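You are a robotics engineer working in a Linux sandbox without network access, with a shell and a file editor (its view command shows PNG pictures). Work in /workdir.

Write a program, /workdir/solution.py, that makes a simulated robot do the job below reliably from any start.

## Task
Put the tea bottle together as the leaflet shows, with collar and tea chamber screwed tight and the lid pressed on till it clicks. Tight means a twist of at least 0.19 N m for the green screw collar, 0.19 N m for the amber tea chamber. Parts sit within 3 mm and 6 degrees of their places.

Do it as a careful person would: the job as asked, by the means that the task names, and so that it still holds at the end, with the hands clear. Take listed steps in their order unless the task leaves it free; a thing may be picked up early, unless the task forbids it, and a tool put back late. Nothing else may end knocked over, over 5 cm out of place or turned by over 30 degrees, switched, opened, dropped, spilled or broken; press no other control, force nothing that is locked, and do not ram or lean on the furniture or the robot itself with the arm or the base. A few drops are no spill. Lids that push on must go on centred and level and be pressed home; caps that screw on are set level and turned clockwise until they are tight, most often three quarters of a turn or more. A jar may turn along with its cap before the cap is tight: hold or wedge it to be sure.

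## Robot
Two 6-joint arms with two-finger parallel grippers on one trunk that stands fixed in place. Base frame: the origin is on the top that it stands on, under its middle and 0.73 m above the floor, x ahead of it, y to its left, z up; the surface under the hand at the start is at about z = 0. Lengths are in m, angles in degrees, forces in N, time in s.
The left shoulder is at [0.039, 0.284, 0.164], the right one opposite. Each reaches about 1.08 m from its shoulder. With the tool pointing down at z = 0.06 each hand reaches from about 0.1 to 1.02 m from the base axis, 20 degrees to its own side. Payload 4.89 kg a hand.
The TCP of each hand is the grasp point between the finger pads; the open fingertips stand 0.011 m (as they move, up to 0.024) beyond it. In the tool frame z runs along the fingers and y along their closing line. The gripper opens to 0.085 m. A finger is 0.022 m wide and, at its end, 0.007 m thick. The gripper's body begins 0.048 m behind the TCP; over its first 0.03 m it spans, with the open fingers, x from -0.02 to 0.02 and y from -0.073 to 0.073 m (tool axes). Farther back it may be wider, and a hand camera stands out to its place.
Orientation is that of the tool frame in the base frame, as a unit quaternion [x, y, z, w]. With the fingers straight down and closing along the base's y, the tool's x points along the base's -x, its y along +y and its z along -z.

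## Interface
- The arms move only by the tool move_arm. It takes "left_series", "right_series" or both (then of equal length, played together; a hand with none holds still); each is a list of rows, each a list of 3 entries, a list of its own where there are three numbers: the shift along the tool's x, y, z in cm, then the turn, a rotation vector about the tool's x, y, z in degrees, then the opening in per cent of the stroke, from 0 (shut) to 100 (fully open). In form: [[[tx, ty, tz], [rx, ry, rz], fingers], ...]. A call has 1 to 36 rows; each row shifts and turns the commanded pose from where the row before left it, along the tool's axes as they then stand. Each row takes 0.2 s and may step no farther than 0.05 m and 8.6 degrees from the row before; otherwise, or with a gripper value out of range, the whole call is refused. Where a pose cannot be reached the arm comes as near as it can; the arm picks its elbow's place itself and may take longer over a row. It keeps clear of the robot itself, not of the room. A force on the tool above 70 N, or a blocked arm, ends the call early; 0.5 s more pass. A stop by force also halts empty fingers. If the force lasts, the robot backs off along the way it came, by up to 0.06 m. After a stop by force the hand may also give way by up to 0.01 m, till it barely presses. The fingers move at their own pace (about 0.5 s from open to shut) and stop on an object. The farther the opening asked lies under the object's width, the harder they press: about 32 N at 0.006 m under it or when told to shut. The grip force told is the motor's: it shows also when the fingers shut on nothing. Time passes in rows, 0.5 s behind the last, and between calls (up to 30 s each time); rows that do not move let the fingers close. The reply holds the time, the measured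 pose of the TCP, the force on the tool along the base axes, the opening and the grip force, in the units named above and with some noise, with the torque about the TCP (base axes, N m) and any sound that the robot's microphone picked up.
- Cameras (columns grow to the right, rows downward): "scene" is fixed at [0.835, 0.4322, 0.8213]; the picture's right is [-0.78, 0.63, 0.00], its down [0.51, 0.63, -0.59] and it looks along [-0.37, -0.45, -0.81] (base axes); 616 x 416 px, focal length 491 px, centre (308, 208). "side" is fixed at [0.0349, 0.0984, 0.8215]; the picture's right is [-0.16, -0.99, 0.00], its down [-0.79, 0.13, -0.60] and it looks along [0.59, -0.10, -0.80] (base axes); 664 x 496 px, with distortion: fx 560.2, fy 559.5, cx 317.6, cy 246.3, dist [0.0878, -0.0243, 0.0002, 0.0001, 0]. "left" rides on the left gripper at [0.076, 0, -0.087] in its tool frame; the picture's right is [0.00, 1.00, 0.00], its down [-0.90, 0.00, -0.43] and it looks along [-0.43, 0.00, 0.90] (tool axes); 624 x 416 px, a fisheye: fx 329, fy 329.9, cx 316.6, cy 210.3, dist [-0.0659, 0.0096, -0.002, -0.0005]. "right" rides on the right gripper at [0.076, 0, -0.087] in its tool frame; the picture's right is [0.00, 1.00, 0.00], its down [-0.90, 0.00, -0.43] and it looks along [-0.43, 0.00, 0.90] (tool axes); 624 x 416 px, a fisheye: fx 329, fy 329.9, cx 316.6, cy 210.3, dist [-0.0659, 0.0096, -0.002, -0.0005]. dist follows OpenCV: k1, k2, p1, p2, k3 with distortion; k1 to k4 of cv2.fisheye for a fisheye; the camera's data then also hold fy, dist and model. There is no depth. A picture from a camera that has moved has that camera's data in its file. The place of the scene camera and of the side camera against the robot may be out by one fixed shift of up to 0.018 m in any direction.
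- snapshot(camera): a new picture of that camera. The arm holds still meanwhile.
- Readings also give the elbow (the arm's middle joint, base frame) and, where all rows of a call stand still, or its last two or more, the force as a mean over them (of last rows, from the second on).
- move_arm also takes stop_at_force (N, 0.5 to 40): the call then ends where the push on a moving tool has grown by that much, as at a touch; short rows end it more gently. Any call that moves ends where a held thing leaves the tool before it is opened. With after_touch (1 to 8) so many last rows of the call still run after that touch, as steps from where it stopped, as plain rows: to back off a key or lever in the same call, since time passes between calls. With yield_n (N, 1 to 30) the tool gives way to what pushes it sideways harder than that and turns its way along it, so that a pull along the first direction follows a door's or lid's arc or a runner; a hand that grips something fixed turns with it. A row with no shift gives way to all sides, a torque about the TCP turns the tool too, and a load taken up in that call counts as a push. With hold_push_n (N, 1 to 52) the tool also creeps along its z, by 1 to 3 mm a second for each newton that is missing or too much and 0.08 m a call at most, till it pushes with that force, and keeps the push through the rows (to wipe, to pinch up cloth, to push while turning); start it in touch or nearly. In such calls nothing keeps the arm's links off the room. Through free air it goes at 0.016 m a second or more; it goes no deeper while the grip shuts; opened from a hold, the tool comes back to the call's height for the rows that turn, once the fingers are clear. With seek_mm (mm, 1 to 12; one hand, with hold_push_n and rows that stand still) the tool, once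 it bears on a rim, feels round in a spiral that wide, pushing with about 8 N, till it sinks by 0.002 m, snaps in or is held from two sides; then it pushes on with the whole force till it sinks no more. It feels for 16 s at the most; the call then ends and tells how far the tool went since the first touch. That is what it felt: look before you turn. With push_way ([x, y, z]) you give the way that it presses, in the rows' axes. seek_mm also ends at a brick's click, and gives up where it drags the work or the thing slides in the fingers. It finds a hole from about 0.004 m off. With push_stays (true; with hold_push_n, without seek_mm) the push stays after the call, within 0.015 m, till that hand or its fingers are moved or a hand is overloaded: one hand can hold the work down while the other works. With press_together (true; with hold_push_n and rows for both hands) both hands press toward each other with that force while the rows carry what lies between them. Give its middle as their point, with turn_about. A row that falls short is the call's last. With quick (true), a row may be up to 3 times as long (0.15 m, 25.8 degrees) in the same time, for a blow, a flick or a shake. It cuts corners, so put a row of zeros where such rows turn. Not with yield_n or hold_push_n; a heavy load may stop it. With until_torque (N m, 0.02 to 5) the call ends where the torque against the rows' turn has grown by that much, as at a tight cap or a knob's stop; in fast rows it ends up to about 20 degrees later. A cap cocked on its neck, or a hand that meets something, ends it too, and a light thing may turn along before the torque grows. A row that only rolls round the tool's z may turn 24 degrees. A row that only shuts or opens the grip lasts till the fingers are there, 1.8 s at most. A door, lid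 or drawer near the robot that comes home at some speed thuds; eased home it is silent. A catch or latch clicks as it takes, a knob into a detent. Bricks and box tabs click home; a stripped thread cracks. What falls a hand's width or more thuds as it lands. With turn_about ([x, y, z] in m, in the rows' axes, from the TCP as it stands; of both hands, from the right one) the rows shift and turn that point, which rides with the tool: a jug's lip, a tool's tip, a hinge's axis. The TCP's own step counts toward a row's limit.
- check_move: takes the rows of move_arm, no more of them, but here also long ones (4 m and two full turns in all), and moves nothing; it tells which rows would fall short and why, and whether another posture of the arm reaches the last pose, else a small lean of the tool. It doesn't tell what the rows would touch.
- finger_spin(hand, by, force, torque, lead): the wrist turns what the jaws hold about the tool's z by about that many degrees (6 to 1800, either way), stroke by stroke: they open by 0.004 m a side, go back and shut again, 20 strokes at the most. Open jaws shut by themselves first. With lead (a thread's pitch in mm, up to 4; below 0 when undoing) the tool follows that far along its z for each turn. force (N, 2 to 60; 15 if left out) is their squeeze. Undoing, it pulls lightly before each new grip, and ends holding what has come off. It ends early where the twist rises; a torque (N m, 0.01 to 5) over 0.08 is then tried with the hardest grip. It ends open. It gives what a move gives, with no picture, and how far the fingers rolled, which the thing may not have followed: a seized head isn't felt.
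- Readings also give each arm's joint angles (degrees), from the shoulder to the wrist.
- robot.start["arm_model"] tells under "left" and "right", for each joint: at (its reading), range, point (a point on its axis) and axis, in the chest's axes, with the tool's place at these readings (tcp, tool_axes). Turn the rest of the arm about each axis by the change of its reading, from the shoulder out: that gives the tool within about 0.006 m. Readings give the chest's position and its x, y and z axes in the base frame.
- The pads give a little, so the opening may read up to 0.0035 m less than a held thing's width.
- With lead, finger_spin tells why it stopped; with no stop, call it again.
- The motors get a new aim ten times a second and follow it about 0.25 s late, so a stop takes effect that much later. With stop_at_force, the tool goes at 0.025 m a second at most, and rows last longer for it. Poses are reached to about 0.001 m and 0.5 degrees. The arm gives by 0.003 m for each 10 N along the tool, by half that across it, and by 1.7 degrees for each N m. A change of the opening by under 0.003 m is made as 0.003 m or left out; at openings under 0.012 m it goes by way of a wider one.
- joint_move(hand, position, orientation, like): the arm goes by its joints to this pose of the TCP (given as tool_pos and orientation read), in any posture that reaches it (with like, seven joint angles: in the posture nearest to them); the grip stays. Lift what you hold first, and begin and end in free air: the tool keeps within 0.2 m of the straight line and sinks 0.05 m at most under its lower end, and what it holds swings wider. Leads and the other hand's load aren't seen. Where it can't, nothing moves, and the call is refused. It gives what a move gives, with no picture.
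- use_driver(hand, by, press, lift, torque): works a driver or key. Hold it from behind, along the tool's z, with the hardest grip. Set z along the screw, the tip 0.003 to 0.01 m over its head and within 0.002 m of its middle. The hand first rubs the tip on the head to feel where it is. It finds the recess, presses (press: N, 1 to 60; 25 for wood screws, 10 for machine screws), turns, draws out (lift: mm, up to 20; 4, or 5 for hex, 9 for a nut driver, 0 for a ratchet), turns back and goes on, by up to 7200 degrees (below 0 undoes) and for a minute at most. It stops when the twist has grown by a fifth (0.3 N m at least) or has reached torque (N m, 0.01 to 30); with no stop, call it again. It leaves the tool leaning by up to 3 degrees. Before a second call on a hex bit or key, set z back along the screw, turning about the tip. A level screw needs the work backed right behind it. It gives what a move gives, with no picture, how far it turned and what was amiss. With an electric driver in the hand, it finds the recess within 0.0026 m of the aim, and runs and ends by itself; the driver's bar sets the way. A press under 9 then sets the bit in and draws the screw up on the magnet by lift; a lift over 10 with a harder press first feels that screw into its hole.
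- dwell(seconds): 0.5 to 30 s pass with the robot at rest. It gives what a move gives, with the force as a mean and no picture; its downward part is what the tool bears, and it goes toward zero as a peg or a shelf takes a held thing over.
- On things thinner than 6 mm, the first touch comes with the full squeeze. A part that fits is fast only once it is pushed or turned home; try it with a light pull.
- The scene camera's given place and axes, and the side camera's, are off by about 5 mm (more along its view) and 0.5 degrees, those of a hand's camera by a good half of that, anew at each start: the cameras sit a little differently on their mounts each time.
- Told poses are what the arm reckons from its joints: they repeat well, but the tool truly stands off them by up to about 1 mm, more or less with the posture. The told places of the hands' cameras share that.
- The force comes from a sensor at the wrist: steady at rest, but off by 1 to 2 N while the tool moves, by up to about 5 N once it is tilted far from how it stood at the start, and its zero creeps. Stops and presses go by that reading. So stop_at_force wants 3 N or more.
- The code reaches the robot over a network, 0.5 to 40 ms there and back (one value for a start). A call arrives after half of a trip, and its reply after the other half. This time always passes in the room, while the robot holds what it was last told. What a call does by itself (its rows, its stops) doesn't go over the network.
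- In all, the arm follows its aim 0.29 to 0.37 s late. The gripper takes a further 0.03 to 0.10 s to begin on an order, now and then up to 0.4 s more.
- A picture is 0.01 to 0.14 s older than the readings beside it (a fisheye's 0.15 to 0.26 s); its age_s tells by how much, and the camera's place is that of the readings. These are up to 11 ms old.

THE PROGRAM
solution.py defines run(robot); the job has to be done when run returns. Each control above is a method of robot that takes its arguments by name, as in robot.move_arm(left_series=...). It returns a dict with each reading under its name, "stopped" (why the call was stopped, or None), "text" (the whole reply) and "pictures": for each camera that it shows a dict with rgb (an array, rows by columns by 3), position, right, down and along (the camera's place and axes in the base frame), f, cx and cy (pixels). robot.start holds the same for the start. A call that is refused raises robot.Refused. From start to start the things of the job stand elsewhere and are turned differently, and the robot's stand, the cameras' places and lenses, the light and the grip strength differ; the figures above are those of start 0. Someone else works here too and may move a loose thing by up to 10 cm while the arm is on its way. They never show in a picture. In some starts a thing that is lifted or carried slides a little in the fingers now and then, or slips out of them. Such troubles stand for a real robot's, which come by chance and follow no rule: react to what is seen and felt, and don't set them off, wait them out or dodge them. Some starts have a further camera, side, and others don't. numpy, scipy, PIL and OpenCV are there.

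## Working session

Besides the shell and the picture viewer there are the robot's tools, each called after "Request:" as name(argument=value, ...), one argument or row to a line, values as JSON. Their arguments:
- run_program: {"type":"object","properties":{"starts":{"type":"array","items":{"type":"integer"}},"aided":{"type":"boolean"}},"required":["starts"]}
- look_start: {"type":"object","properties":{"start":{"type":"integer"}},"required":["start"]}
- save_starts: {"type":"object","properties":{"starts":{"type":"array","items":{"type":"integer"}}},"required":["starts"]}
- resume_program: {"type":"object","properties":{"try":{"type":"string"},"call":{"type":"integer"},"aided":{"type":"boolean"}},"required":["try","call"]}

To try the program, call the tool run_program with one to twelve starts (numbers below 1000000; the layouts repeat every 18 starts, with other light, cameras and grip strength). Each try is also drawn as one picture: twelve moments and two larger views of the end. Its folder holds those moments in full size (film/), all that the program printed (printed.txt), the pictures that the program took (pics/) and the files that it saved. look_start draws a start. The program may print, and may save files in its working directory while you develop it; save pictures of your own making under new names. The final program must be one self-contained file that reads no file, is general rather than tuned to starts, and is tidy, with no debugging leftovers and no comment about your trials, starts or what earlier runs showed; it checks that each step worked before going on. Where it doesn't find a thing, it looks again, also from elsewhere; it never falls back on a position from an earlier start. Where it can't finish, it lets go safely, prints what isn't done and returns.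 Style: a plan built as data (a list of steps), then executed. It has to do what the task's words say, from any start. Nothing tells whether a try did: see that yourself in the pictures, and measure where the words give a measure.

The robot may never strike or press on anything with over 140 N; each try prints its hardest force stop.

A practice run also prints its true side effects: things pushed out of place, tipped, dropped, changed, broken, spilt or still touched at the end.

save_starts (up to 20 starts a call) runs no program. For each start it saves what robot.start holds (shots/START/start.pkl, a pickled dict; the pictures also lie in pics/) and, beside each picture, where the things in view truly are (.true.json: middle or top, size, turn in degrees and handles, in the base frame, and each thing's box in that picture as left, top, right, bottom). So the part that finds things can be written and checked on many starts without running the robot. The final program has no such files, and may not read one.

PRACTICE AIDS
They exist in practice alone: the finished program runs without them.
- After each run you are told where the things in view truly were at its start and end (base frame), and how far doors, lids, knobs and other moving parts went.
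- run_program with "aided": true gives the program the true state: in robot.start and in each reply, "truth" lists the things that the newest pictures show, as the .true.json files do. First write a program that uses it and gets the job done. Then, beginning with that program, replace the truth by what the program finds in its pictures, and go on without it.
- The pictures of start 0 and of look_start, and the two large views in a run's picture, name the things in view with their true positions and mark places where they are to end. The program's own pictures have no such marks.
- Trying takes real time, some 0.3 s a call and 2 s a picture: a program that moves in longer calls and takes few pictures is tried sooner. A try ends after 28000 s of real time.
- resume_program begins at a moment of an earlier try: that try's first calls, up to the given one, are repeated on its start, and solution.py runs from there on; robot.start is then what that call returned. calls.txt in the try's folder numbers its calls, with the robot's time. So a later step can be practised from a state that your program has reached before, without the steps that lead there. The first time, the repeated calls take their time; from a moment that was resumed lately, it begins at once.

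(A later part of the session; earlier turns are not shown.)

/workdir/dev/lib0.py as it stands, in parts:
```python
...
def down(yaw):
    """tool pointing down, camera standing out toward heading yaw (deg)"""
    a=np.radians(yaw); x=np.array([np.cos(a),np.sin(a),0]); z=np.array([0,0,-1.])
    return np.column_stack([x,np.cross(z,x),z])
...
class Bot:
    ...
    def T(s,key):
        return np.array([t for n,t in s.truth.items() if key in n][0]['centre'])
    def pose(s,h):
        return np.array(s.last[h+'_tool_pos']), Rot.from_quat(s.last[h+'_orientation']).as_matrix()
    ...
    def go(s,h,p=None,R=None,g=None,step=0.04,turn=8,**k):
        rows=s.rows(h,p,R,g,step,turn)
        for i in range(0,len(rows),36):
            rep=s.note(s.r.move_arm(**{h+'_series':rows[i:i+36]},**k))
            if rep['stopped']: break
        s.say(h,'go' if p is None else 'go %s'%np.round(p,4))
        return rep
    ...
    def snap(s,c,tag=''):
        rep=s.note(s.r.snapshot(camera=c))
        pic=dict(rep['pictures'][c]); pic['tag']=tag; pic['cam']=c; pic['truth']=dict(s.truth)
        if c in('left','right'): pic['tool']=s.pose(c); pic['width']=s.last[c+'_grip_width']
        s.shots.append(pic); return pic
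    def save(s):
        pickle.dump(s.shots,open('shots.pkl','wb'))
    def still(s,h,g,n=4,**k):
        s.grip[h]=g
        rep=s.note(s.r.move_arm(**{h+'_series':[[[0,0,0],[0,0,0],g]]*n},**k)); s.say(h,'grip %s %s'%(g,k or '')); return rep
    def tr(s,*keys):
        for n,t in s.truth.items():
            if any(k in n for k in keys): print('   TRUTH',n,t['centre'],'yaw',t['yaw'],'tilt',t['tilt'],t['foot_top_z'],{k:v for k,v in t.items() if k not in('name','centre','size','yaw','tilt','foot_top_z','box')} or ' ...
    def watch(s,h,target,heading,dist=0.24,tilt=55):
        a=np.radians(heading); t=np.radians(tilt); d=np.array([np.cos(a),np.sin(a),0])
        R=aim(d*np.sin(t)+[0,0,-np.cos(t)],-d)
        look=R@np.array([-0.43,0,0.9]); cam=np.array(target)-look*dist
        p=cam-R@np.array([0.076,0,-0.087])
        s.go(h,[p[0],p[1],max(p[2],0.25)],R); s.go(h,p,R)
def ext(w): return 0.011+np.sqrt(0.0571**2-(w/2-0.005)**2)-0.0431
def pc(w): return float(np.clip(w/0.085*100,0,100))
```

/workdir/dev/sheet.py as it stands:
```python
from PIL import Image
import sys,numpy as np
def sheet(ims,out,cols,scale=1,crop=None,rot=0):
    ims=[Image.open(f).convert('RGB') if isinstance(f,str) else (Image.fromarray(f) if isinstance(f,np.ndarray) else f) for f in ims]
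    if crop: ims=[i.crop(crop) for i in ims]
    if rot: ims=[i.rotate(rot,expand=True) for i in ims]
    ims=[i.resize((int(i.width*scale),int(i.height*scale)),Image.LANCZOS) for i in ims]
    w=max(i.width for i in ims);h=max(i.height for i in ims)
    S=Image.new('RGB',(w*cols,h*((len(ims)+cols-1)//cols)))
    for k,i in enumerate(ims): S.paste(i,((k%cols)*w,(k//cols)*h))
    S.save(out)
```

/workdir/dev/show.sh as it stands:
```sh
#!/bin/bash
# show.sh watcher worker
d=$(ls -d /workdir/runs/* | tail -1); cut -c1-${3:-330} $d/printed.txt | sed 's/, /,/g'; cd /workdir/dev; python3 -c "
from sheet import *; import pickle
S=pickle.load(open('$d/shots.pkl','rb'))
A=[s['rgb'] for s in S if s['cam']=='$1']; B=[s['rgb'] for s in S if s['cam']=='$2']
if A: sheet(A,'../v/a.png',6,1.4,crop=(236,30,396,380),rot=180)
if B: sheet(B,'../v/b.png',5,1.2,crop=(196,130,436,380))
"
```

Request:
run_program(
  starts=[0],
  aided=true,
)

```text
start 0: the program ran to its end; ended at 32 s after 30 calls; force stops 0; side effects: none; picture: runs/006_start0/film.png
truly, at the start (base frame, m): tea bottle body middle [0.488, -0.027, 0.063], turned 101.0 degrees; teal grip sleeve middle [0.481, -0.234, 0.034], turned 92.0 degrees; steel strainer basket middle [0.478, -0.158, 0.038], turned 92.0 degrees; orange seal ring middle [0.578, -0.154, 0.021], turned 92.0 degrees; steel sieve disc middle [0.548, 0.235, 0.022], turned 94.0 degrees; green screw collar middle [0.553, 0.159, 0.028], turned 94.0 degrees; amber tea chamber middle [0.453, 0.152, 0.037], turned 94.0 degrees; tea bottle lid middle [0.448, 0.228, 0.015], turned 94.0 degrees; grey tea bottle tray middle [0.529, -0.194, 0.012], turned 92.0 degrees; cream tea bottle tray middle [0.5, 0.194, 0.007], turned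 94.0 degrees
truly, at the end (base frame, m): tea bottle body middle [0.488, -0.027, 0.063], turned 101.0 degrees; teal grip sleeve middle [0.488, -0.028, 0.038], turned 95.0 degrees; steel strainer basket middle [0.478, -0.158, 0.038], turned 92.0 degrees; orange seal ring middle [0.578, -0.154, 0.021], turned 92.0 degrees; steel sieve disc middle [0.548, 0.235, 0.022], turned 94.0 degrees; green screw collar middle [0.553, 0.159, 0.028], turned 94.0 degrees; amber tea chamber middle [0.453, 0.152, 0.037], turned 94.0 degrees; tea bottle lid middle [0.448, 0.228, 0.015], turned 94.0 degrees; cream tea bottle tray middle [0.5, 0.194, 0.007], turned 94.0 degrees; tea bottle leaflet middle [0.201, 0.077, 0.133], turned 92.0 degrees; grey tea bottle tray middle [0.529, -0.194, 0.012], turned 92.0 degrees
, 0.5] T [0.02, 0.0, 0.02] w 0.0205 gf 0.0 
t15.2 right grip 0  | p [0.4822, -0.2606, 0.0733] z [ 0.004  0.    -1.   ] F [0.0, -0.1, 0.9] T [0.01, 0.0, 0.01] w 0.0047 gf 29.3 
   TRUTH teal grip sleeve [0.482, -0.235, 0.035] yaw 90.0 tilt 1 [0.007, 0.062] 
t16.6 right go [ 0.481 -0.261  0.22 ] | p [0.4803, -0.2614, 0.22] z [-0.004  0.    -1.   ] F [-0.5, 0.0, -0.2] T [0.01, -0.06, 0.0] w 0.0047 gf 29.4 
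   TRUTH teal grip sleeve [0.48, -0.236, 0.181] yaw 89.0 tilt 1 [0.153, 0.209] 
t18.6 right go [ 0.488 -0.054  0.205] | p [0.4886, -0.0533, 0.2051] z [ 0.     0.002 -1.   ] F [-0.3, 0.0, -0.2] T [0.0, -0.05, 0.0] w 0.0047 gf 29.3 
   TRUTH tea bottle body [0.488, -0.027, 0.063] yaw 101.0 tilt 0 [0.0, 0.125] 
   TRUTH teal grip sleeve [0.489, -0.028, 0.166] yaw 89.0 tilt 1 [0.138, 0.194] 
t21.5 right go [ 0.488 -0.054  0.153] | p [0.4885, -0.0551, 0.1539] z [-0.     0.004 -1.   ] F [-0.5, 1.0, 0.7] T [0.02, -0.03, 0.03] w 0.0047 gf 29.7 
   TRUTH tea bottle body [0.488, -0.028, 0.063] yaw 101.0 tilt 1 [0.0, 0.126] 
   TRUTH teal grip sleeve [0.488, -0.029, 0.115] yaw 90.0 tilt 1 [0.087, 0.143] 
t23.2 right grip 18.823529411764707  | p [0.4885, -0.0551, 0.1539] z [-0.     0.004 -1.   ] F [-0.3, 0.5, 0.4] T [-0.06, -0.03, 0.01] w 0.016 gf 0.1 
   TRUTH tea bottle body [0.488, -0.027, 0.063] yaw 101.0 tilt 0 [0.0, 0.125] 
   TRUTH teal grip sleeve [0.488, -0.028, 0.038] yaw 95.0 tilt 0 [0.01, 0.065] 
t24.3 right go [ 0.488 -0.054  0.2  ] | p [0.4871, -0.0536, 0.1993] z [ 0.008 -0.004 -1.   ] F [0.1, 0.0, -0.2] T [0.01, 0.02, -0.02] w 0.016 gf 0.1 
   TRUTH tea bottle body [0.488, -0.027, 0.063] yaw 101.0 tilt 0 [0.0, 0.125] 
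   TRUTH teal grip sleeve [0.488, -0.028, 0.038] yaw 95.0 tilt 0 [0.01, 0.065] 
t25.9 right go [ 0.488 -0.027  0.17 ] | p [0.488, -0.027, 0.1701] z [-0.004 -0.002 -1.   ] F [-0.5, -0.1, 0.6] T [0.02, -0.07, 0.02] w 0.0508 gf 0.2 
t30.4 right go [ 0.488 -0.027  0.08 ] | p [0.4885, -0.0273, 0.0852] z [-0.002 -0.002 -1.   ] F [-0.7, -2.0, 9.7] T [-0.03, -0.01, 0.0] w 0.0515 gf 1.9 
   TRUTH tea bottle body [0.488, -0.027, 0.063] yaw 101.0 tilt 0 [0.0, 0.125] 
   TRUTH teal grip sleeve [0.488, -0.028, 0.038] yaw 95.0 tilt 0 [0.01, 0.065] 
t31.8 right go [ 0.488 -0.027  0.2  ] | p [0.4872, -0.0272, 0.1962] z [ 0.002  0.006 -1.   ] F [-0.1, 0.0, 0.1] T [0.01, -0.02, -0.01] w 0.0508 gf 0.1 
   TRUTH tea bottle body [0.488, -0.027, 0.063] yaw 101.0 tilt 0 [0.0, 0.125] 
   TRUTH teal grip sleeve [0.488, -0.028, 0.038] yaw 95.0 tilt 0 [0.01, 0.065]
```

```bash
cd /workdir; dev/show.sh left right | head -22
```

```text
t2.3 right go [ 0.5372 -0.1776  0.25  ] | p [0.5373,-0.1776,0.2501] z [ 0.643  0.37  -0.67 ] F [0.7,0.3,1.3] T [-0.03,0.16,0.06] w 0.0853 gf 0.0 
t4.0 right go [ 0.5372 -0.1776  0.0663] | p [0.5375,-0.1777,0.0664] z [ 0.644  0.375 -0.667] F [0.5,0.4,1.0] T [-0.02,0.11,0.03] w 0.0853 gf 0.0 
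t5.5 right go [ 0.5375 -0.1777  0.2164] | p [0.5374,-0.1777,0.2158] z [ 0.642  0.375 -0.669] F [0.7,0.7,0.3] T [-0.02,0.06,0.0] w 0.0853 gf 0.1 
t8.4 left go [0.4465 0.087  0.25  ] | p [0.4463,0.087,0.2499] z [ 0.284 -0.771 -0.57 ] F [1.4,0.0,-1.3] T [-0.14,0.04,-0.12] w 0.0853 gf 0.0 
t9.7 left go [0.4465 0.087  0.1617] | p [0.4462,0.0875,0.1625] z [ 0.277 -0.769 -0.576] F [0.9,-0.3,-0.8] T [-0.06,0.01,-0.06] w 0.0853 gf 0.1 
t12.0 right go [ 0.481 -0.261  0.2  ] | p [0.4801,-0.2611,0.1999] z [-0.004  0.    -1.   ] F [-0.6,0.2,0.0] T [-0.02,-0.07,-0.01] w 0.0853 gf 0.0 
t13.5 right go [ 0.481  -0.261   0.0729] | p [0.4822,-0.2603,0.0732] z [ 0.004  0.002 -1.   ] F [0.0,-0.2,0.5] T [0.02,0.0,0.02] w 0.0205 gf 0.0 
t15.2 right grip 0  | p [0.4822,-0.2606,0.0733] z [ 0.004  0.    -1.   ] F [0.0,-0.1,0.9] T [0.01,0.0,0.01] w 0.0047 gf 29.3 
   TRUTH teal grip sleeve [0.482,-0.235,0.035] yaw 90.0 tilt 1 [0.007,0.062] 
t16.6 right go [ 0.481 -0.261  0.22 ] | p [0.4803,-0.2614,0.22] z [-0.004  0.    -1.   ] F [-0.5,0.0,-0.2] T [0.01,-0.06,0.0] w 0.0047 gf 29.4 
   TRUTH teal grip sleeve [0.48,-0.236,0.181] yaw 89.0 tilt 1 [0.153,0.209] 
t18.6 right go [ 0.488 -0.054  0.205] | p [0.4886,-0.0533,0.2051] z [ 0.     0.002 -1.   ] F [-0.3,0.0,-0.2] T [0.0,-0.05,0.0] w 0.0047 gf 29.3 
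   TRUTH tea bottle body [0.488,-0.027,0.063] yaw 101.0 tilt 0 [0.0,0.125] 
   TRUTH teal grip sleeve [0.489,-0.028,0.166] yaw 89.0 tilt 1 [0.138,0.194] 
t21.5 right go [ 0.488 -0.054  0.153] | p [0.4885,-0.0551,0.1539] z [-0.     0.004 -1.   ] F [-0.5,1.0,0.7] T [0.02,-0.03,0.03] w 0.0047 gf 29.7 
   TRUTH tea bottle body [0.488,-0.028,0.063] yaw 101.0 tilt 1 [0.0,0.126] 
   TRUTH teal grip sleeve [0.488,-0.029,0.115] yaw 90.0 tilt 1 [0.087,0.143] 
t23.2 right grip 18.823529411764707  | p [0.4885,-0.0551,0.1539] z [-0.     0.004 -1.   ] F [-0.3,0.5,0.4] T [-0.06,-0.03,0.01] w 0.016 gf 0.1 
   TRUTH tea bottle body [0.488,-0.027,0.063] yaw 101.0 tilt 0 [0.0,0.125] 
   TRUTH teal grip sleeve [0.488,-0.028,0.038] yaw 95.0 tilt 0 [0.01,0.065] 
t24.3 right go [ 0.488 -0.054  0.2  ] | p [0.4871,-0.0536,0.1993] z [ 0.008 -0.004 -1.   ] F [0.1,0.0,-0.2] T [0.01,0.02,-0.02] w 0.016 gf 0.1 
   TRUTH tea bottle body [0.488,-0.027,0.063] yaw 101.0 tilt 0 [0.0,0.125] 
```

View /workdir/v/a.png

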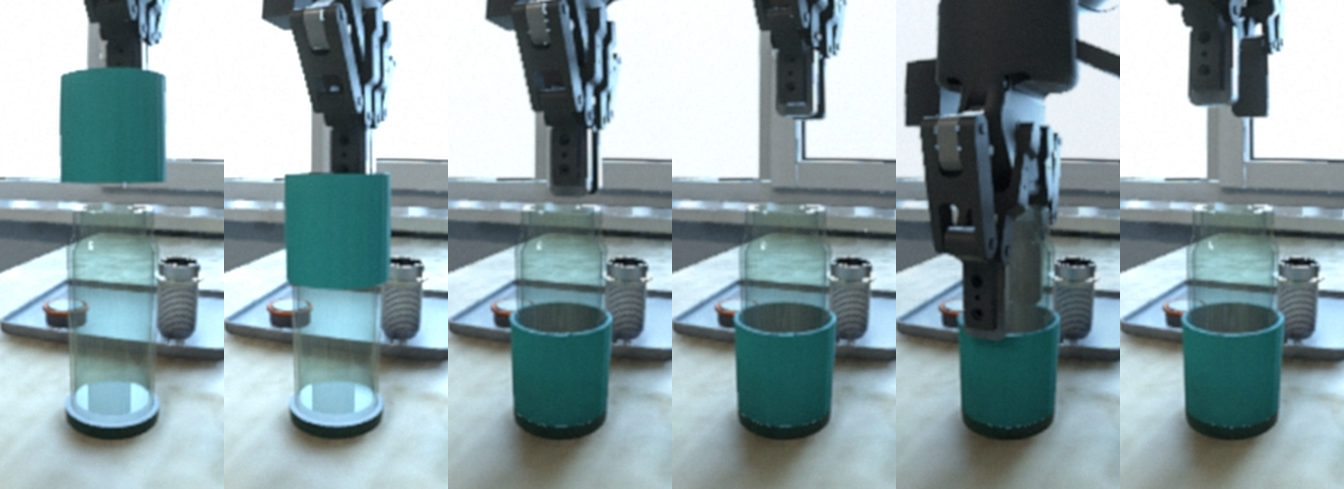

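View /workdir/v/b.png

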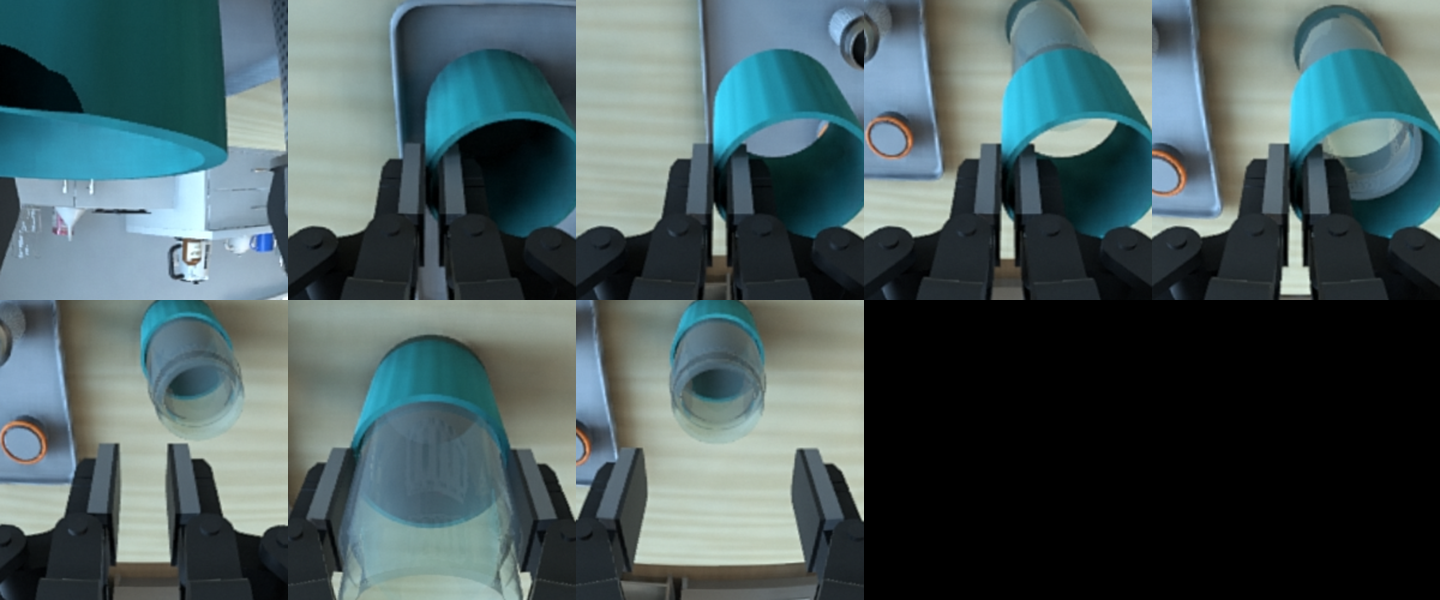

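```bash
cd /workdir; cat > dev/e5.py <<'E'
def run(robot):
    b=Bot(robot)
    G,C='right','left'
    body=b.T('body')
    opt={488:(0.039,0.0195),543:(0.040,0.0195),501:(0.037,0.0195),440:(0.039,0.018)}[int(round(body[0]*1000))]
    print('OPT',opt)
    p=b.T('ring')
    if opt==(0.039,0.0195):
        b.watch(G,[p[0],p[1],0.02],80,dist=0.17,tilt=50); b.snap(G,'ring side')
        b.go(G,b.pose(G)[0]+[0,0,0.15])
    b.watch(C,[body[0],body[1],0.11],-70)
    R=down(90)
    p=b.T('basket')
    b.go(G,[p[0],p[1],0.2],R)
    b.go(G,[p[0],p[1],0.070-0.009+ext(0.033)],R,g=pc(0.05))
    b.still(G,pc(0.028))
    b.go(G,[p[0],p[1],0.23],R)
    R=down(180); body=b.T('body')
    b.go(G,[body[0],body[1],0.22],R)
    b.go(G,[body[0],body[1],0.14],R,stop_at_force=5,step=0.005)
    b.still(G,pc(0.05))
    b.go(G,[body[0],body[1],0.2],R)
    print('RING')
    p=b.T('ring')
    b.go(G,[p[0],p[1],0.2],R)
    b.go(G,[p[0],p[1],0.06],R,g=pc(0.052))
    b.go(G,[p[0],p[1],opt[1]+ext(0.042)],R)
    b.still(G,pc(opt[0]))
    b.snap(G); b.tr('ring')
    b.go(G,[p[0],p[1],0.07],R,step=0.005); b.snap(G); b.tr('ring')
    b.go(G,[p[0],p[1],0.2],R); body=b.T('body')
    b.go(G,[body[0],body[1],0.175],R); b.snap(C); b.snap(G); b.tr('ring')
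    b.go(G,[body[0],body[1],0.145],R,stop_at_force=4,step=0.005); b.snap(C); b.snap(G); b.tr('ring','body')
    b.still(G,pc(0.056))
    b.go(G,[body[0],body[1],0.19],R); b.snap(C); b.snap(G); b.tr('ring','basket','body')
    b.save()
E
cat dev/lib0.py dev/e5.py > solution.py
```

```text
(no output)
```

Request:
run_program(
  starts=[0,1,2],
  aided=true,
)

```text
start 0: the program ran to its end; ended at 44 s after 32 calls; force stops 0; side effects: none; picture: runs/007_start0/film.png
truly, at the start (base frame, m): tea bottle body middle [0.488, -0.027, 0.063], turned 101.0 degrees; teal grip sleeve middle [0.481, -0.234, 0.034], turned 92.0 degrees; steel strainer basket middle [0.478, -0.158, 0.038], turned 92.0 degrees; orange seal ring middle [0.578, -0.154, 0.021], turned 92.0 degrees; steel sieve disc middle [0.548, 0.235, 0.022], turned 94.0 degrees; green screw collar middle [0.553, 0.159, 0.028], turned 94.0 degrees; amber tea chamber middle [0.453, 0.152, 0.037], turned 94.0 degrees; tea bottle lid middle [0.448, 0.228, 0.015], turned 94.0 degrees; grey tea bottle tray middle [0.529, -0.194, 0.012], turned 92.0 degrees; cream tea bottle tray middle [0.5, 0.194, 0.007], turned 94.0 degrees
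truly, at the end (base frame, m): tea bottle body middle [0.488, -0.028, 0.063], turned 101.0 degrees; teal grip sleeve middle [0.481, -0.234, 0.034], turned 92.0 degrees; steel strainer basket middle [0.487, -0.027, 0.107], turned -177.0 degrees; orange seal ring middle [0.578, -0.155, 0.021], turned 92.0 degrees; steel sieve disc middle [0.548, 0.235, 0.022], turned 94.0 degrees; green screw collar middle [0.553, 0.159, 0.028], turned 94.0 degrees; amber tea chamber middle [0.453, 0.152, 0.037], turned 94.0 degrees; tea bottle lid middle [0.448, 0.228, 0.015], turned 94.0 degrees; cream tea bottle tray middle [0.5, 0.194, 0.007], turned 94.0 degrees; grey tea bottle tray middle [0.529, -0.194, 0.012], turned 92.0 degrees; tea bottle leaflet middle [0.201, 0.077, 0.133], turned 92.0 degrees
] F [0.4, 0.1, 0.1] T [0.0, 0.05, 0.01] w 0.05 gf 0.1 
t29.6 right go [ 0.488 -0.027  0.2  ] | p [0.4876, -0.027, 0.2] z [-0.004 -0.004 -1.   ] F [0.1, 0.0, -0.1] T [-0.01, 0.02, 0.0] w 0.05 gf 0.1 
RING
t31.1 right go [ 0.578 -0.154  0.2  ] | p [0.5784, -0.1537, 0.2003] z [ 0.006  0.004 -1.   ] F [-0.7, 0.2, 0.1] T [-0.04, -0.09, 0.01] w 0.05 gf 0.1 
t32.6 right go [ 0.578 -0.154  0.06 ] | p [0.5775, -0.1551, 0.0598] z [-0.004 -0.004 -1.   ] F [-0.1, 0.3, 0.5] T [-0.04, -0.02, 0.01] w 0.0527 gf 0.1 
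t33.5 right go [ 0.578  -0.154   0.0422] | p [0.5781, -0.1532, 0.0424] z [ 0.     0.002 -1.   ] F [-0.7, 0.0, 0.0] T [0.01, -0.1, 0.01] w 0.0527 gf 0.1 
t35.2 right grip 45.88235294117647  | p [0.5786, -0.1534, 0.044] z [ 0.002 -0.002 -1.   ] F [-0.3, -1.8, 3.4] T [-0.03, -0.06, -0.02] w 0.04 gf 2.5 
   TRUTH orange seal ring [0.578, -0.154, 0.023] yaw 92.0 tilt 8 [0.018, 0.028] 
t36.3 right go [ 0.578 -0.154  0.07 ] | p [0.5781, -0.1535, 0.0541] z [ 0.     0.002 -1.   ] F [-0.7, 0.1, -0.1] T [-0.01, -0.1, -0.01] w 0.0387 gf 0.0 stopped in row 3 (right hand): the held thing left the tool; the commanded pose is now the measured one
   TRUTH orange seal ring [0.578, -0.155, 0.021] yaw 92.0 tilt 5 [0.017, 0.025] 
t37.8 right go [ 0.578 -0.154  0.2  ] | p [0.5778, -0.154, 0.1999] z [ 0.002  0.002 -1.   ] F [0.0, -0.1, -0.2] T [0.02, -0.01, -0.02] w 0.0387 gf 0.1 
t39.3 right go [ 0.488 -0.028  0.175] | p [0.4872, -0.0282, 0.1755] z [ 0.002 -0.    -1.   ] F [0.0, -0.3, -0.1] T [0.05, 0.01, 0.0] w 0.0387 gf 0.2 
   TRUTH orange seal ring [0.578, -0.155, 0.021] yaw 92.0 tilt 5 [0.017, 0.025] 
t41.5 right go [ 0.488 -0.028  0.145] | p [0.4884, -0.0282, 0.1493] z [-0.     0.004 -1.   ] F [-0.2, 0.0, 0.9] T [0.03, 0.0, 0.01] w 0.0387 gf 0.2 stopped in row 7 (right hand): TOUCH
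   TRUTH tea bottle body [0.488, -0.027, 0.063] yaw 101.0 tilt 0 [0.0, 0.125] 
   TRUTH orange seal ring [0.578, -0.155, 0.021] yaw 92.0 tilt 5 [0.017, 0.025] 
t43.2 right grip 65.88235294117646  | p [0.4885, -0.0282, 0.1493] z [-0.006 -0.004 -1.   ] F [-0.5, 0.1, 0.1] T [0.0, -0.06, -0.01] w 0.056 gf 0.1 
t44.3 right go [ 0.488 -0.028  0.19 ] | p [0.4882, -0.0281, 0.19] z [ 0.     0.004 -1.   ] F [-0.2, 0.3, 0.0] T [-0.06, -0.03, -0.02] w 0.056 gf 0.1 
   TRUTH tea bottle body [0.488, -0.028, 0.063] yaw 101.0 tilt 0 [0.0, 0.125] 
   TRUTH steel strainer basket [0.487, -0.027, 0.107] yaw -177.0 tilt 0 [0.075, 0.138] 
   TRUTH orange seal ring [0.578, -0.155, 0.021] yaw 92.0 tilt 5 [0.017, 0.025]

start 1: the program ran to its end; ended at 37 s after 28 calls; force stops 0; side effects: none; picture: runs/007_start1/film.png
truly, at the start (base frame, m): tea bottle body middle [0.543, -0.083, 0.063], turned 100.0 degrees; teal grip sleeve middle [0.463, -0.289, 0.034], turned 87.0 degrees; steel strainer basket middle [0.468, -0.213, 0.038], turned 87.0 degrees; orange seal ring middle [0.568, -0.219, 0.021], turned 87.0 degrees; steel sieve disc middle [0.562, 0.185, 0.022], turned 90.0 degrees; green screw collar middle [0.561, 0.109, 0.028], turned 90.0 degrees; amber tea chamber middle [0.461, 0.11, 0.037], turned 90.0 degrees; tea bottle lid middle [0.462, 0.186, 0.015], turned 90.0 degrees; cream tea bottle tray middle [0.511, 0.148, 0.007], turned 90.0 degrees; grey tea bottle tray middle [0.516, -0.254, 0.012], turned 87.0 degrees; tea bottle leaflet middle [0.244, 0.074, 0.133], turned 85.0 degrees
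truly, at the end (base frame, m): tea bottle body middle [0.543, -0.083, 0.063], turned 100.0 degrees; teal grip sleeve middle [0.463, -0.289, 0.034], turned 87.0 degrees; steel strainer basket middle [0.543, -0.083, 0.107], turned 170.0 degrees; orange seal ring middle [0.568, -0.219, 0.021], turned 85.0 degrees; steel sieve disc middle [0.562, 0.185, 0.022], turned 90.0 degrees; green screw collar middle [0.561, 0.109, 0.028], turned 90.0 degrees; amber tea chamber middle [0.461, 0.11, 0.037], turned 90.0 degrees; tea bottle lid middle [0.462, 0.186, 0.015], turned 90.0 degrees; cream tea bottle tray middle [0.511, 0.148, 0.007], turned 90.0 degrees; grey tea bottle tray middle [0.516, -0.254, 0.012], turned 87.0 degrees; tea bottle leaflet middle [0.244, 0.074, 0.133], turned 85.0 degrees
ht grip 58.82352941176471  | p [0.543, -0.083, 0.1523] z [ 0.002  0.002 -1.   ] F [-0.4, -0.9, 0.1] T [0.11, -0.06, 0.02] w 0.0504 gf 0.1 
t21.4 right go [ 0.543 -0.083  0.2  ] | p [0.5432, -0.083, 0.2007] z [-0.004 -0.002 -1.   ] F [-0.3, -1.1, -0.6] T [0.14, -0.04, -0.01] w 0.0504 gf 0.1 
RING
t22.9 right go [ 0.568 -0.219  0.2  ] | p [0.5675, -0.2187, 0.1991] z [-0.004 -0.    -1.   ] F [-0.2, -0.4, -0.5] T [0.04, -0.01, 0.01] w 0.0504 gf 0.1 
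t24.4 right go [ 0.568 -0.219  0.06 ] | p [0.5691, -0.2194, 0.0603] z [ 0.004  0.004 -1.   ] F [-0.5, -0.6, -0.4] T [0.08, -0.07, 0.01] w 0.0504 gf 0.0 
t25.3 right go [ 0.568  -0.219   0.0422] | p [0.5679, -0.219, 0.0427] z [-0.004 -0.002 -1.   ] F [0.0, -0.7, 1.0] T [0.07, 0.0, 0.01] w 0.0504 gf 0.0 
t26.9 right grip 47.05882352941176  | p [0.5681, -0.2195, 0.0436] z [-0.002 -0.006 -1.   ] F [0.3, -2.9, 3.0] T [-0.05, -0.01, 0.02] w 0.0409 gf 1.7 
   TRUTH orange seal ring [0.568, -0.22, 0.024] yaw 86.0 tilt 11 [0.018, 0.03] 
t28.8 right go [ 0.568 -0.219  0.07 ] | p [0.5676, -0.2185, 0.0679] z [ 0.004  0.002 -1.   ] F [0.7, -0.6, -1.2] T [0.08, 0.1, -0.01] w 0.0403 gf 0.1 
   TRUTH orange seal ring [0.568, -0.219, 0.021] yaw 85.0 tilt 0 [0.019, 0.023] 
t30.3 right go [ 0.568 -0.219  0.2  ] | p [0.5681, -0.2187, 0.2007] z [ 0.004  0.002 -1.   ] F [-0.7, -0.3, -1.0] T [0.04, -0.08, 0.0] w 0.0403 gf 0.1 
t31.8 right go [ 0.543 -0.083  0.175] | p [0.5433, -0.0831, 0.1753] z [-0.004 -0.006 -1.   ] F [-0.6, -0.6, -0.1] T [0.08, -0.08, 0.01] w 0.0403 gf 0.1 
   TRUTH orange seal ring [0.568, -0.219, 0.021] yaw 85.0 tilt 0 [0.019, 0.023] 
t34.2 right go [ 0.543 -0.083  0.145] | p [0.5435, -0.0833, 0.1462] z [-0.004  0.004 -1.   ] F [-0.1, -1.6, 0.5] T [0.12, -0.08, 0.02] w 0.0409 gf 0.5 stopped in row 7 (right hand): TOUCH
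   TRUTH tea bottle body [0.543, -0.083, 0.063] yaw 100.0 tilt 0 [0.0, 0.125] 
   TRUTH orange seal ring [0.568, -0.219, 0.021] yaw 85.0 tilt 0 [0.019, 0.023] 
t35.9 right grip 65.88235294117646  | p [0.5435, -0.0833, 0.1461] z [-0.004  0.004 -1.   ] F [-0.3, -0.4, -0.3] T [0.05, -0.04, 0.01] w 0.0568 gf 0.0 
t37.0 right go [ 0.543 -0.083  0.19 ] | p [0.5425, -0.0827, 0.1896] z [ 0.004 -0.002 -1.   ] F [0.2, -0.2, -1.3] T [0.02, 0.03, -0.01] w 0.0568 gf 0.0 
   TRUTH tea bottle body [0.543, -0.083, 0.063] yaw 100.0 tilt 0 [0.0, 0.125] 
   TRUTH steel strainer basket [0.543, -0.083, 0.107] yaw 170.0 tilt 0 [0.075, 0.138] 
   TRUTH orange seal ring [0.568, -0.219, 0.021] yaw 85.0 tilt 0 [0.019, 0.023]

start 2: the program ran to its end; ended at 36 s after 28 calls; force stops 0; side effects: none; picture: runs/007_start2/film.png
truly, at the start (base frame, m): tea bottle body middle [0.501, -0.013, 0.063], turned 121.0 degrees; teal grip sleeve middle [0.465, -0.235, 0.034], turned 97.0 degrees; steel strainer basket middle [0.456, -0.159, 0.038], turned 97.0 degrees; orange seal ring middle [0.555, -0.146, 0.021], turned 97.0 degrees; steel sieve disc middle [0.564, 0.234, 0.022], turned 98.0 degrees; green screw collar middle [0.575, 0.159, 0.028], turned 98.0 degrees; amber tea chamber middle [0.476, 0.146, 0.037], turned 98.0 degrees; tea bottle lid middle [0.465, 0.221, 0.015], turned 98.0 degrees; grey tea bottle tray middle [0.51, -0.19, 0.012], turned 97.0 degrees; cream tea bottle tray middle [0.52, 0.19, 0.007], turned 98.0 degrees; tea bottle leaflet middle [0.24, -0.068, 0.133], turned 76.0 degrees
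truly, at the end (base frame, m): tea bottle body middle [0.501, -0.013, 0.063], turned 121.0 degrees; teal grip sleeve middle [0.465, -0.234, 0.034], turned 97.0 degrees; steel strainer basket middle [0.501, -0.014, 0.107], turned -172.0 degrees; orange seal ring middle [0.554, -0.145, 0.021], turned 98.0 degrees; steel sieve disc middle [0.564, 0.234, 0.022], turned 98.0 degrees; green screw collar middle [0.575, 0.159, 0.028], turned 98.0 degrees; amber tea chamber middle [0.476, 0.146, 0.037], turned 98.0 degrees; tea bottle lid middle [0.465, 0.221, 0.015], turned 98.0 degrees; cream tea bottle tray middle [0.52, 0.19, 0.007], turned 98.0 degrees; grey tea bottle tray middle [0.51, -0.19, 0.012], turned 97.0 degrees; tea bottle leaflet middle [0.24, -0.068, 0.133], turned 76.0 degrees
 -1.   ] F [-0.2, -0.6, -0.2] T [0.08, -0.03, 0.01] w 0.0499 gf 0.1 
t21.3 right go [ 0.501 -0.013  0.2  ] | p [0.5007, -0.0127, 0.2014] z [ 0.006 -0.002 -1.   ] F [0.1, -0.5, -0.8] T [0.09, 0.01, 0.0] w 0.0499 gf 0.1 
RING
t22.8 right go [ 0.555 -0.146  0.2  ] | p [0.5557, -0.1466, 0.1985] z [-0.006 -0.    -1.   ] F [0.0, 0.2, 0.5] T [-0.01, 0.01, 0.0] w 0.0499 gf 0.1 
t24.3 right go [ 0.555 -0.146  0.06 ] | p [0.555, -0.1454, 0.0604] z [ 0.004 -0.    -1.   ] F [0.6, 0.1, 0.1] T [0.0, 0.09, 0.0] w 0.0528 gf 0.1 
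t25.1 right go [ 0.555  -0.146   0.0422] | p [0.555, -0.1455, 0.0419] z [-0.008  0.002 -1.   ] F [0.0, -0.2, 0.0] T [0.04, -0.01, 0.0] w 0.0528 gf 0.0 
t26.8 right grip 43.52941176470588  | p [0.5549, -0.1455, 0.0417] z [-0.008  0.002 -1.   ] F [0.0, -0.3, 0.1] T [0.06, -0.02, 0.01] w 0.0413 gf 11.2 
   TRUTH orange seal ring [0.555, -0.146, 0.021] yaw 98.0 tilt 0 [0.019, 0.023] 
t27.9 right go [ 0.555 -0.146  0.07 ] | p [0.5551, -0.1455, 0.0547] z [ 0.006 -0.    -1.   ] F [0.2, 0.1, -0.6] T [-0.02, 0.02, -0.02] w 0.0365 gf 0.2 stopped in row 3 (right hand): the held thing left the tool; the commanded pose is now the measured one
   TRUTH orange seal ring [0.555, -0.145, 0.021] yaw 98.0 tilt 8 [0.016, 0.026] 
t29.4 right go [ 0.555 -0.146  0.2  ] | p [0.5549, -0.1463, 0.2002] z [-0.002  0.004 -1.   ] F [0.2, 0.1, -0.6] T [0.0, 0.01, -0.02] w 0.0365 gf 0.2 
t30.8 right go [ 0.501 -0.013  0.175] | p [0.5011, -0.013, 0.1744] z [-0.002 -0.006 -1.   ] F [0.0, -0.1, 0.4] T [0.03, 0.0, 0.0] w 0.0365 gf 0.1 
   TRUTH orange seal ring [0.554, -0.145, 0.021] yaw 98.0 tilt 8 [0.016, 0.026] 
t32.8 right go [ 0.501 -0.013  0.145] | p [0.5007, -0.0129, 0.15] z [ 0.004  0.002 -1.   ] F [0.0, -0.2, 1.3] T [0.0, 0.03, 0.0] w 0.0365 gf 0.4 stopped in row 6 (right hand): TOUCH
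   TRUTH tea bottle body [0.501, -0.013, 0.063] yaw 121.0 tilt 0 [0.0, 0.125] 
   TRUTH orange seal ring [0.554, -0.145, 0.021] yaw 98.0 tilt 8 [0.016, 0.026] 
t34.5 right grip 65.88235294117646  | p [0.5007, -0.0129, 0.15] z [ 0.004  0.002 -1.   ] F [0.1, 0.2, -0.1] T [-0.02, 0.01, 0.0] w 0.0564 gf 0.0 
t35.6 right go [ 0.501 -0.013  0.19 ] | p [0.5011, -0.013, 0.19] z [-0.002 -0.002 -1.   ] F [0.3, -0.1, -0.4] T [0.0, 0.04, -0.01] w 0.0564 gf 0.1 
   TRUTH tea bottle body [0.501, -0.013, 0.063] yaw 121.0 tilt 0 [0.0, 0.125] 
   TRUTH steel strainer basket [0.501, -0.014, 0.107] yaw -172.0 tilt 0 [0.075, 0.138] 
   TRUTH orange seal ring [0.554, -0.145, 0.021] yaw 98.0 tilt 8 [0.016, 0.026]
```

```bash
cd /workdir; for d in runs/007*; do grep OPT $d/printed.txt; sed -n '/RING/,$p' $d/printed.txt | sed -n '4,8p' | cut -c1-200; done; cd dev;  python3 -c "
from sheet import *; import pickle
A=[]
for k in (0,1,2):
    S=pickle.load(open(f'../runs/007_start{k}/shots.pkl','rb'))
    if k==0: sheet([S[0]['rgb']],'../v/a.png',1,4,crop=(236,150,396,270),rot=180)
    A+=[s['rgb'] for s in S if s['cam']=='right' and not s['tag']]
sheet(A,'../v/b.png',5,1.6,crop=(236,170,396,330))
"
```

```text
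OPT (0.039, 0.0195)
t33.5 right go [ 0.578  -0.154   0.0422] | p [0.5781, -0.1532, 0.0424] z [ 0.     0.002 -1.   ] F [-0.7, 0.0, 0.0] T [0.01, -0.1, 0.01] w 0.0527 gf 0.1 
t35.2 right grip 45.88235294117647  | p [0.5786, -0.1534, 0.044] z [ 0.002 -0.002 -1.   ] F [-0.3, -1.8, 3.4] T [-0.03, -0.06, -0.02] w 0.04 gf 2.5 
   TRUTH orange seal ring [0.578, -0.154, 0.023] yaw 92.0 tilt 8 [0.018, 0.028] 
t36.3 right go [ 0.578 -0.154  0.07 ] | p [0.5781, -0.1535, 0.0541] z [ 0.     0.002 -1.   ] F [-0.7, 0.1, -0.1] T [-0.01, -0.1, -0.01] w 0.0387 gf 0.0 stopped in row 3 (right hand): the held thing le
   TRUTH orange seal ring [0.578, -0.155, 0.021] yaw 92.0 tilt 5 [0.017, 0.025] 
OPT (0.04, 0.0195)
t25.3 right go [ 0.568  -0.219   0.0422] | p [0.5679, -0.219, 0.0427] z [-0.004 -0.002 -1.   ] F [0.0, -0.7, 1.0] T [0.07, 0.0, 0.01] w 0.0504 gf 0.0 
t26.9 right grip 47.05882352941176  | p [0.5681, -0.2195, 0.0436] z [-0.002 -0.006 -1.   ] F [0.3, -2.9, 3.0] T [-0.05, -0.01, 0.02] w 0.0409 gf 1.7 
   TRUTH orange seal ring [0.568, -0.22, 0.024] yaw 86.0 tilt 11 [0.018, 0.03] 
t28.8 right go [ 0.568 -0.219  0.07 ] | p [0.5676, -0.2185, 0.0679] z [ 0.004  0.002 -1.   ] F [0.7, -0.6, -1.2] T [0.08, 0.1, -0.01] w 0.0403 gf 0.1 
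   TRUTH orange seal ring [0.568, -0.219, 0.021] yaw 85.0 tilt 0 [0.019, 0.023] 
OPT (0.037, 0.0195)
t25.1 right go [ 0.555  -0.146   0.0422] | p [0.555, -0.1455, 0.0419] z [-0.008  0.002 -1.   ] F [0.0, -0.2, 0.0] T [0.04, -0.01, 0.0] w 0.0528 gf 0.0 
t26.8 right grip 43.52941176470588  | p [0.5549, -0.1455, 0.0417] z [-0.008  0.002 -1.   ] F [0.0, -0.3, 0.1] T [0.06, -0.02, 0.01] w 0.0413 gf 11.2 
   TRUTH orange seal ring [0.555, -0.146, 0.021] yaw 98.0 tilt 0 [0.019, 0.023] 
t27.9 right go [ 0.555 -0.146  0.07 ] | p [0.5551, -0.1455, 0.0547] z [ 0.006 -0.    -1.   ] F [0.2, 0.1, -0.6] T [-0.02, 0.02, -0.02] w 0.0365 gf 0.2 stopped in row 3 (right hand): the held thing lef
   TRUTH orange seal ring [0.555, -0.145, 0.021] yaw 98.0 tilt 8 [0.016, 0.026] 
```

View /workdir/v/a.png

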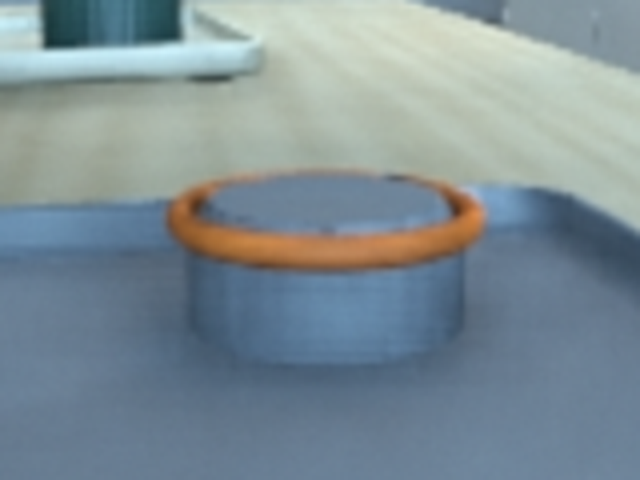

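View /workdir/v/b.png

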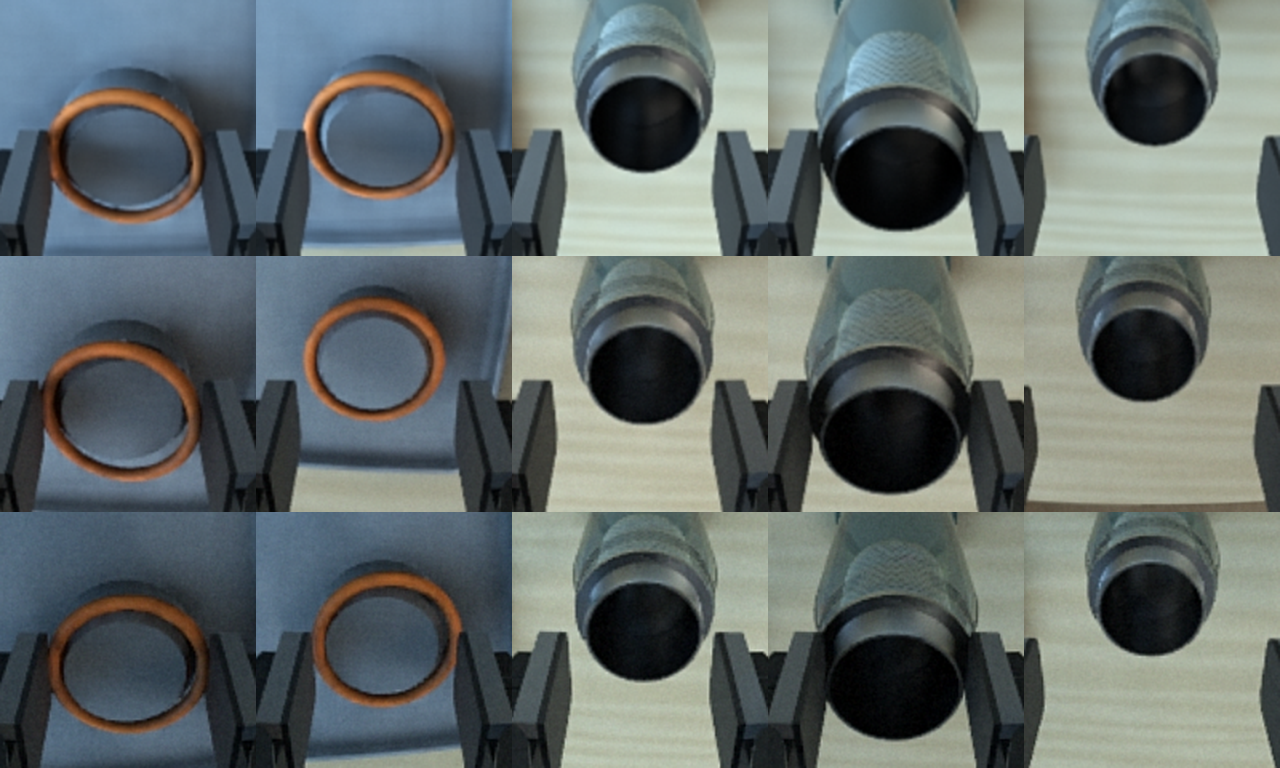

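```bash
cd /workdir; cat >> dev/lib0.py <<'E'
_log=open('log.txt','w')
def print(*a): _log.write(' '.join(str(x) for x in a).replace(', ',',')+'\n'); _log.flush()
E
sed -i 's/printed.txt/log.txt/' dev/show.sh
sed -i 's/opt={488.*\[int/opt={488:(0.039,0.014),543:(0.034,0.014),501:(0.037,0.0195),440:(0.039,0.018)}[int/; s/if opt==(0.039,0.0195):/if 0:/; s/0.145\],R,stop_at_force=4/0.148],R,stop_at_force=4/' dev/e5.py; cat dev/lib0.py dev/e5.py > solution.py
```

```text
(no output)
```

Request:
run_program(
  starts=[0,1],
  aided=true,
)

```text
start 0: the program ran to its end; ended at 36 s after 28 calls; force stops 0; side effects: none; picture: runs/008_start0/film.png
truly, at the start (base frame, m): tea bottle body middle [0.488, -0.027, 0.063], turned 101.0 degrees; teal grip sleeve middle [0.481, -0.234, 0.034], turned 92.0 degrees; steel strainer basket middle [0.478, -0.158, 0.038], turned 92.0 degrees; orange seal ring middle [0.578, -0.154, 0.021], turned 92.0 degrees; steel sieve disc middle [0.548, 0.235, 0.022], turned 94.0 degrees; green screw collar middle [0.553, 0.159, 0.028], turned 94.0 degrees; amber tea chamber middle [0.453, 0.152, 0.037], turned 94.0 degrees; tea bottle lid middle [0.448, 0.228, 0.015], turned 94.0 degrees; grey tea bottle tray middle [0.529, -0.194, 0.012], turned 92.0 degrees; cream tea bottle tray middle [0.5, 0.194, 0.007], turned 94.0 degrees
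truly, at the end (base frame, m): tea bottle body middle [0.488, -0.027, 0.063], turned 101.0 degrees; teal grip sleeve middle [0.481, -0.234, 0.034], turned 92.0 degrees; steel strainer basket middle [0.483, -0.158, 0.038], turned 91.0 degrees; orange seal ring middle [0.578, -0.154, 0.021], turned 92.0 degrees; steel sieve disc middle [0.548, 0.235, 0.022], turned 94.0 degrees; green screw collar middle [0.553, 0.159, 0.028], turned 94.0 degrees; amber tea chamber middle [0.453, 0.152, 0.037], turned 94.0 degrees; tea bottle lid middle [0.448, 0.228, 0.015], turned 94.0 degrees; cream tea bottle tray middle [0.5, 0.194, 0.007], turned 94.0 degrees; grey tea bottle tray middle [0.529, -0.194, 0.012], turned 92.0 degrees; tea bottle leaflet middle [0.201, 0.077, 0.133], turned 92.0 degrees

start 1: the program ran to its end; ended at 36 s after 28 calls; force stops 0; side effects: none; picture: runs/008_start1/film.png
truly, at the start (base frame, m): tea bottle body middle [0.543, -0.083, 0.063], turned 100.0 degrees; teal grip sleeve middle [0.463, -0.289, 0.034], turned 87.0 degrees; steel strainer basket middle [0.468, -0.213, 0.038], turned 87.0 degrees; orange seal ring middle [0.568, -0.219, 0.021], turned 87.0 degrees; steel sieve disc middle [0.562, 0.185, 0.022], turned 90.0 degrees; green screw collar middle [0.561, 0.109, 0.028], turned 90.0 degrees; amber tea chamber middle [0.461, 0.11, 0.037], turned 90.0 degrees; tea bottle lid middle [0.462, 0.186, 0.015], turned 90.0 degrees; cream tea bottle tray middle [0.511, 0.148, 0.007], turned 90.0 degrees; grey tea bottle tray middle [0.516, -0.254, 0.012], turned 87.0 degrees; tea bottle leaflet middle [0.244, 0.074, 0.133], turned 85.0 degrees
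truly, at the end (base frame, m): tea bottle body middle [0.543, -0.083, 0.063], turned 100.0 degrees; teal grip sleeve middle [0.463, -0.289, 0.034], turned 87.0 degrees; steel strainer basket middle [0.544, -0.083, 0.107], turned 168.0 degrees; orange seal ring middle [0.568, -0.219, 0.021], turned 88.0 degrees; steel sieve disc middle [0.562, 0.185, 0.022], turned 90.0 degrees; green screw collar middle [0.561, 0.109, 0.028], turned 90.0 degrees; amber tea chamber middle [0.461, 0.11, 0.037], turned 90.0 degrees; tea bottle lid middle [0.462, 0.186, 0.015], turned 90.0 degrees; cream tea bottle tray middle [0.511, 0.148, 0.007], turned 90.0 degrees; grey tea bottle tray middle [0.516, -0.254, 0.012], turned 87.0 degrees; tea bottle leaflet middle [0.244, 0.074, 0.133], turned 85.0 degrees
```

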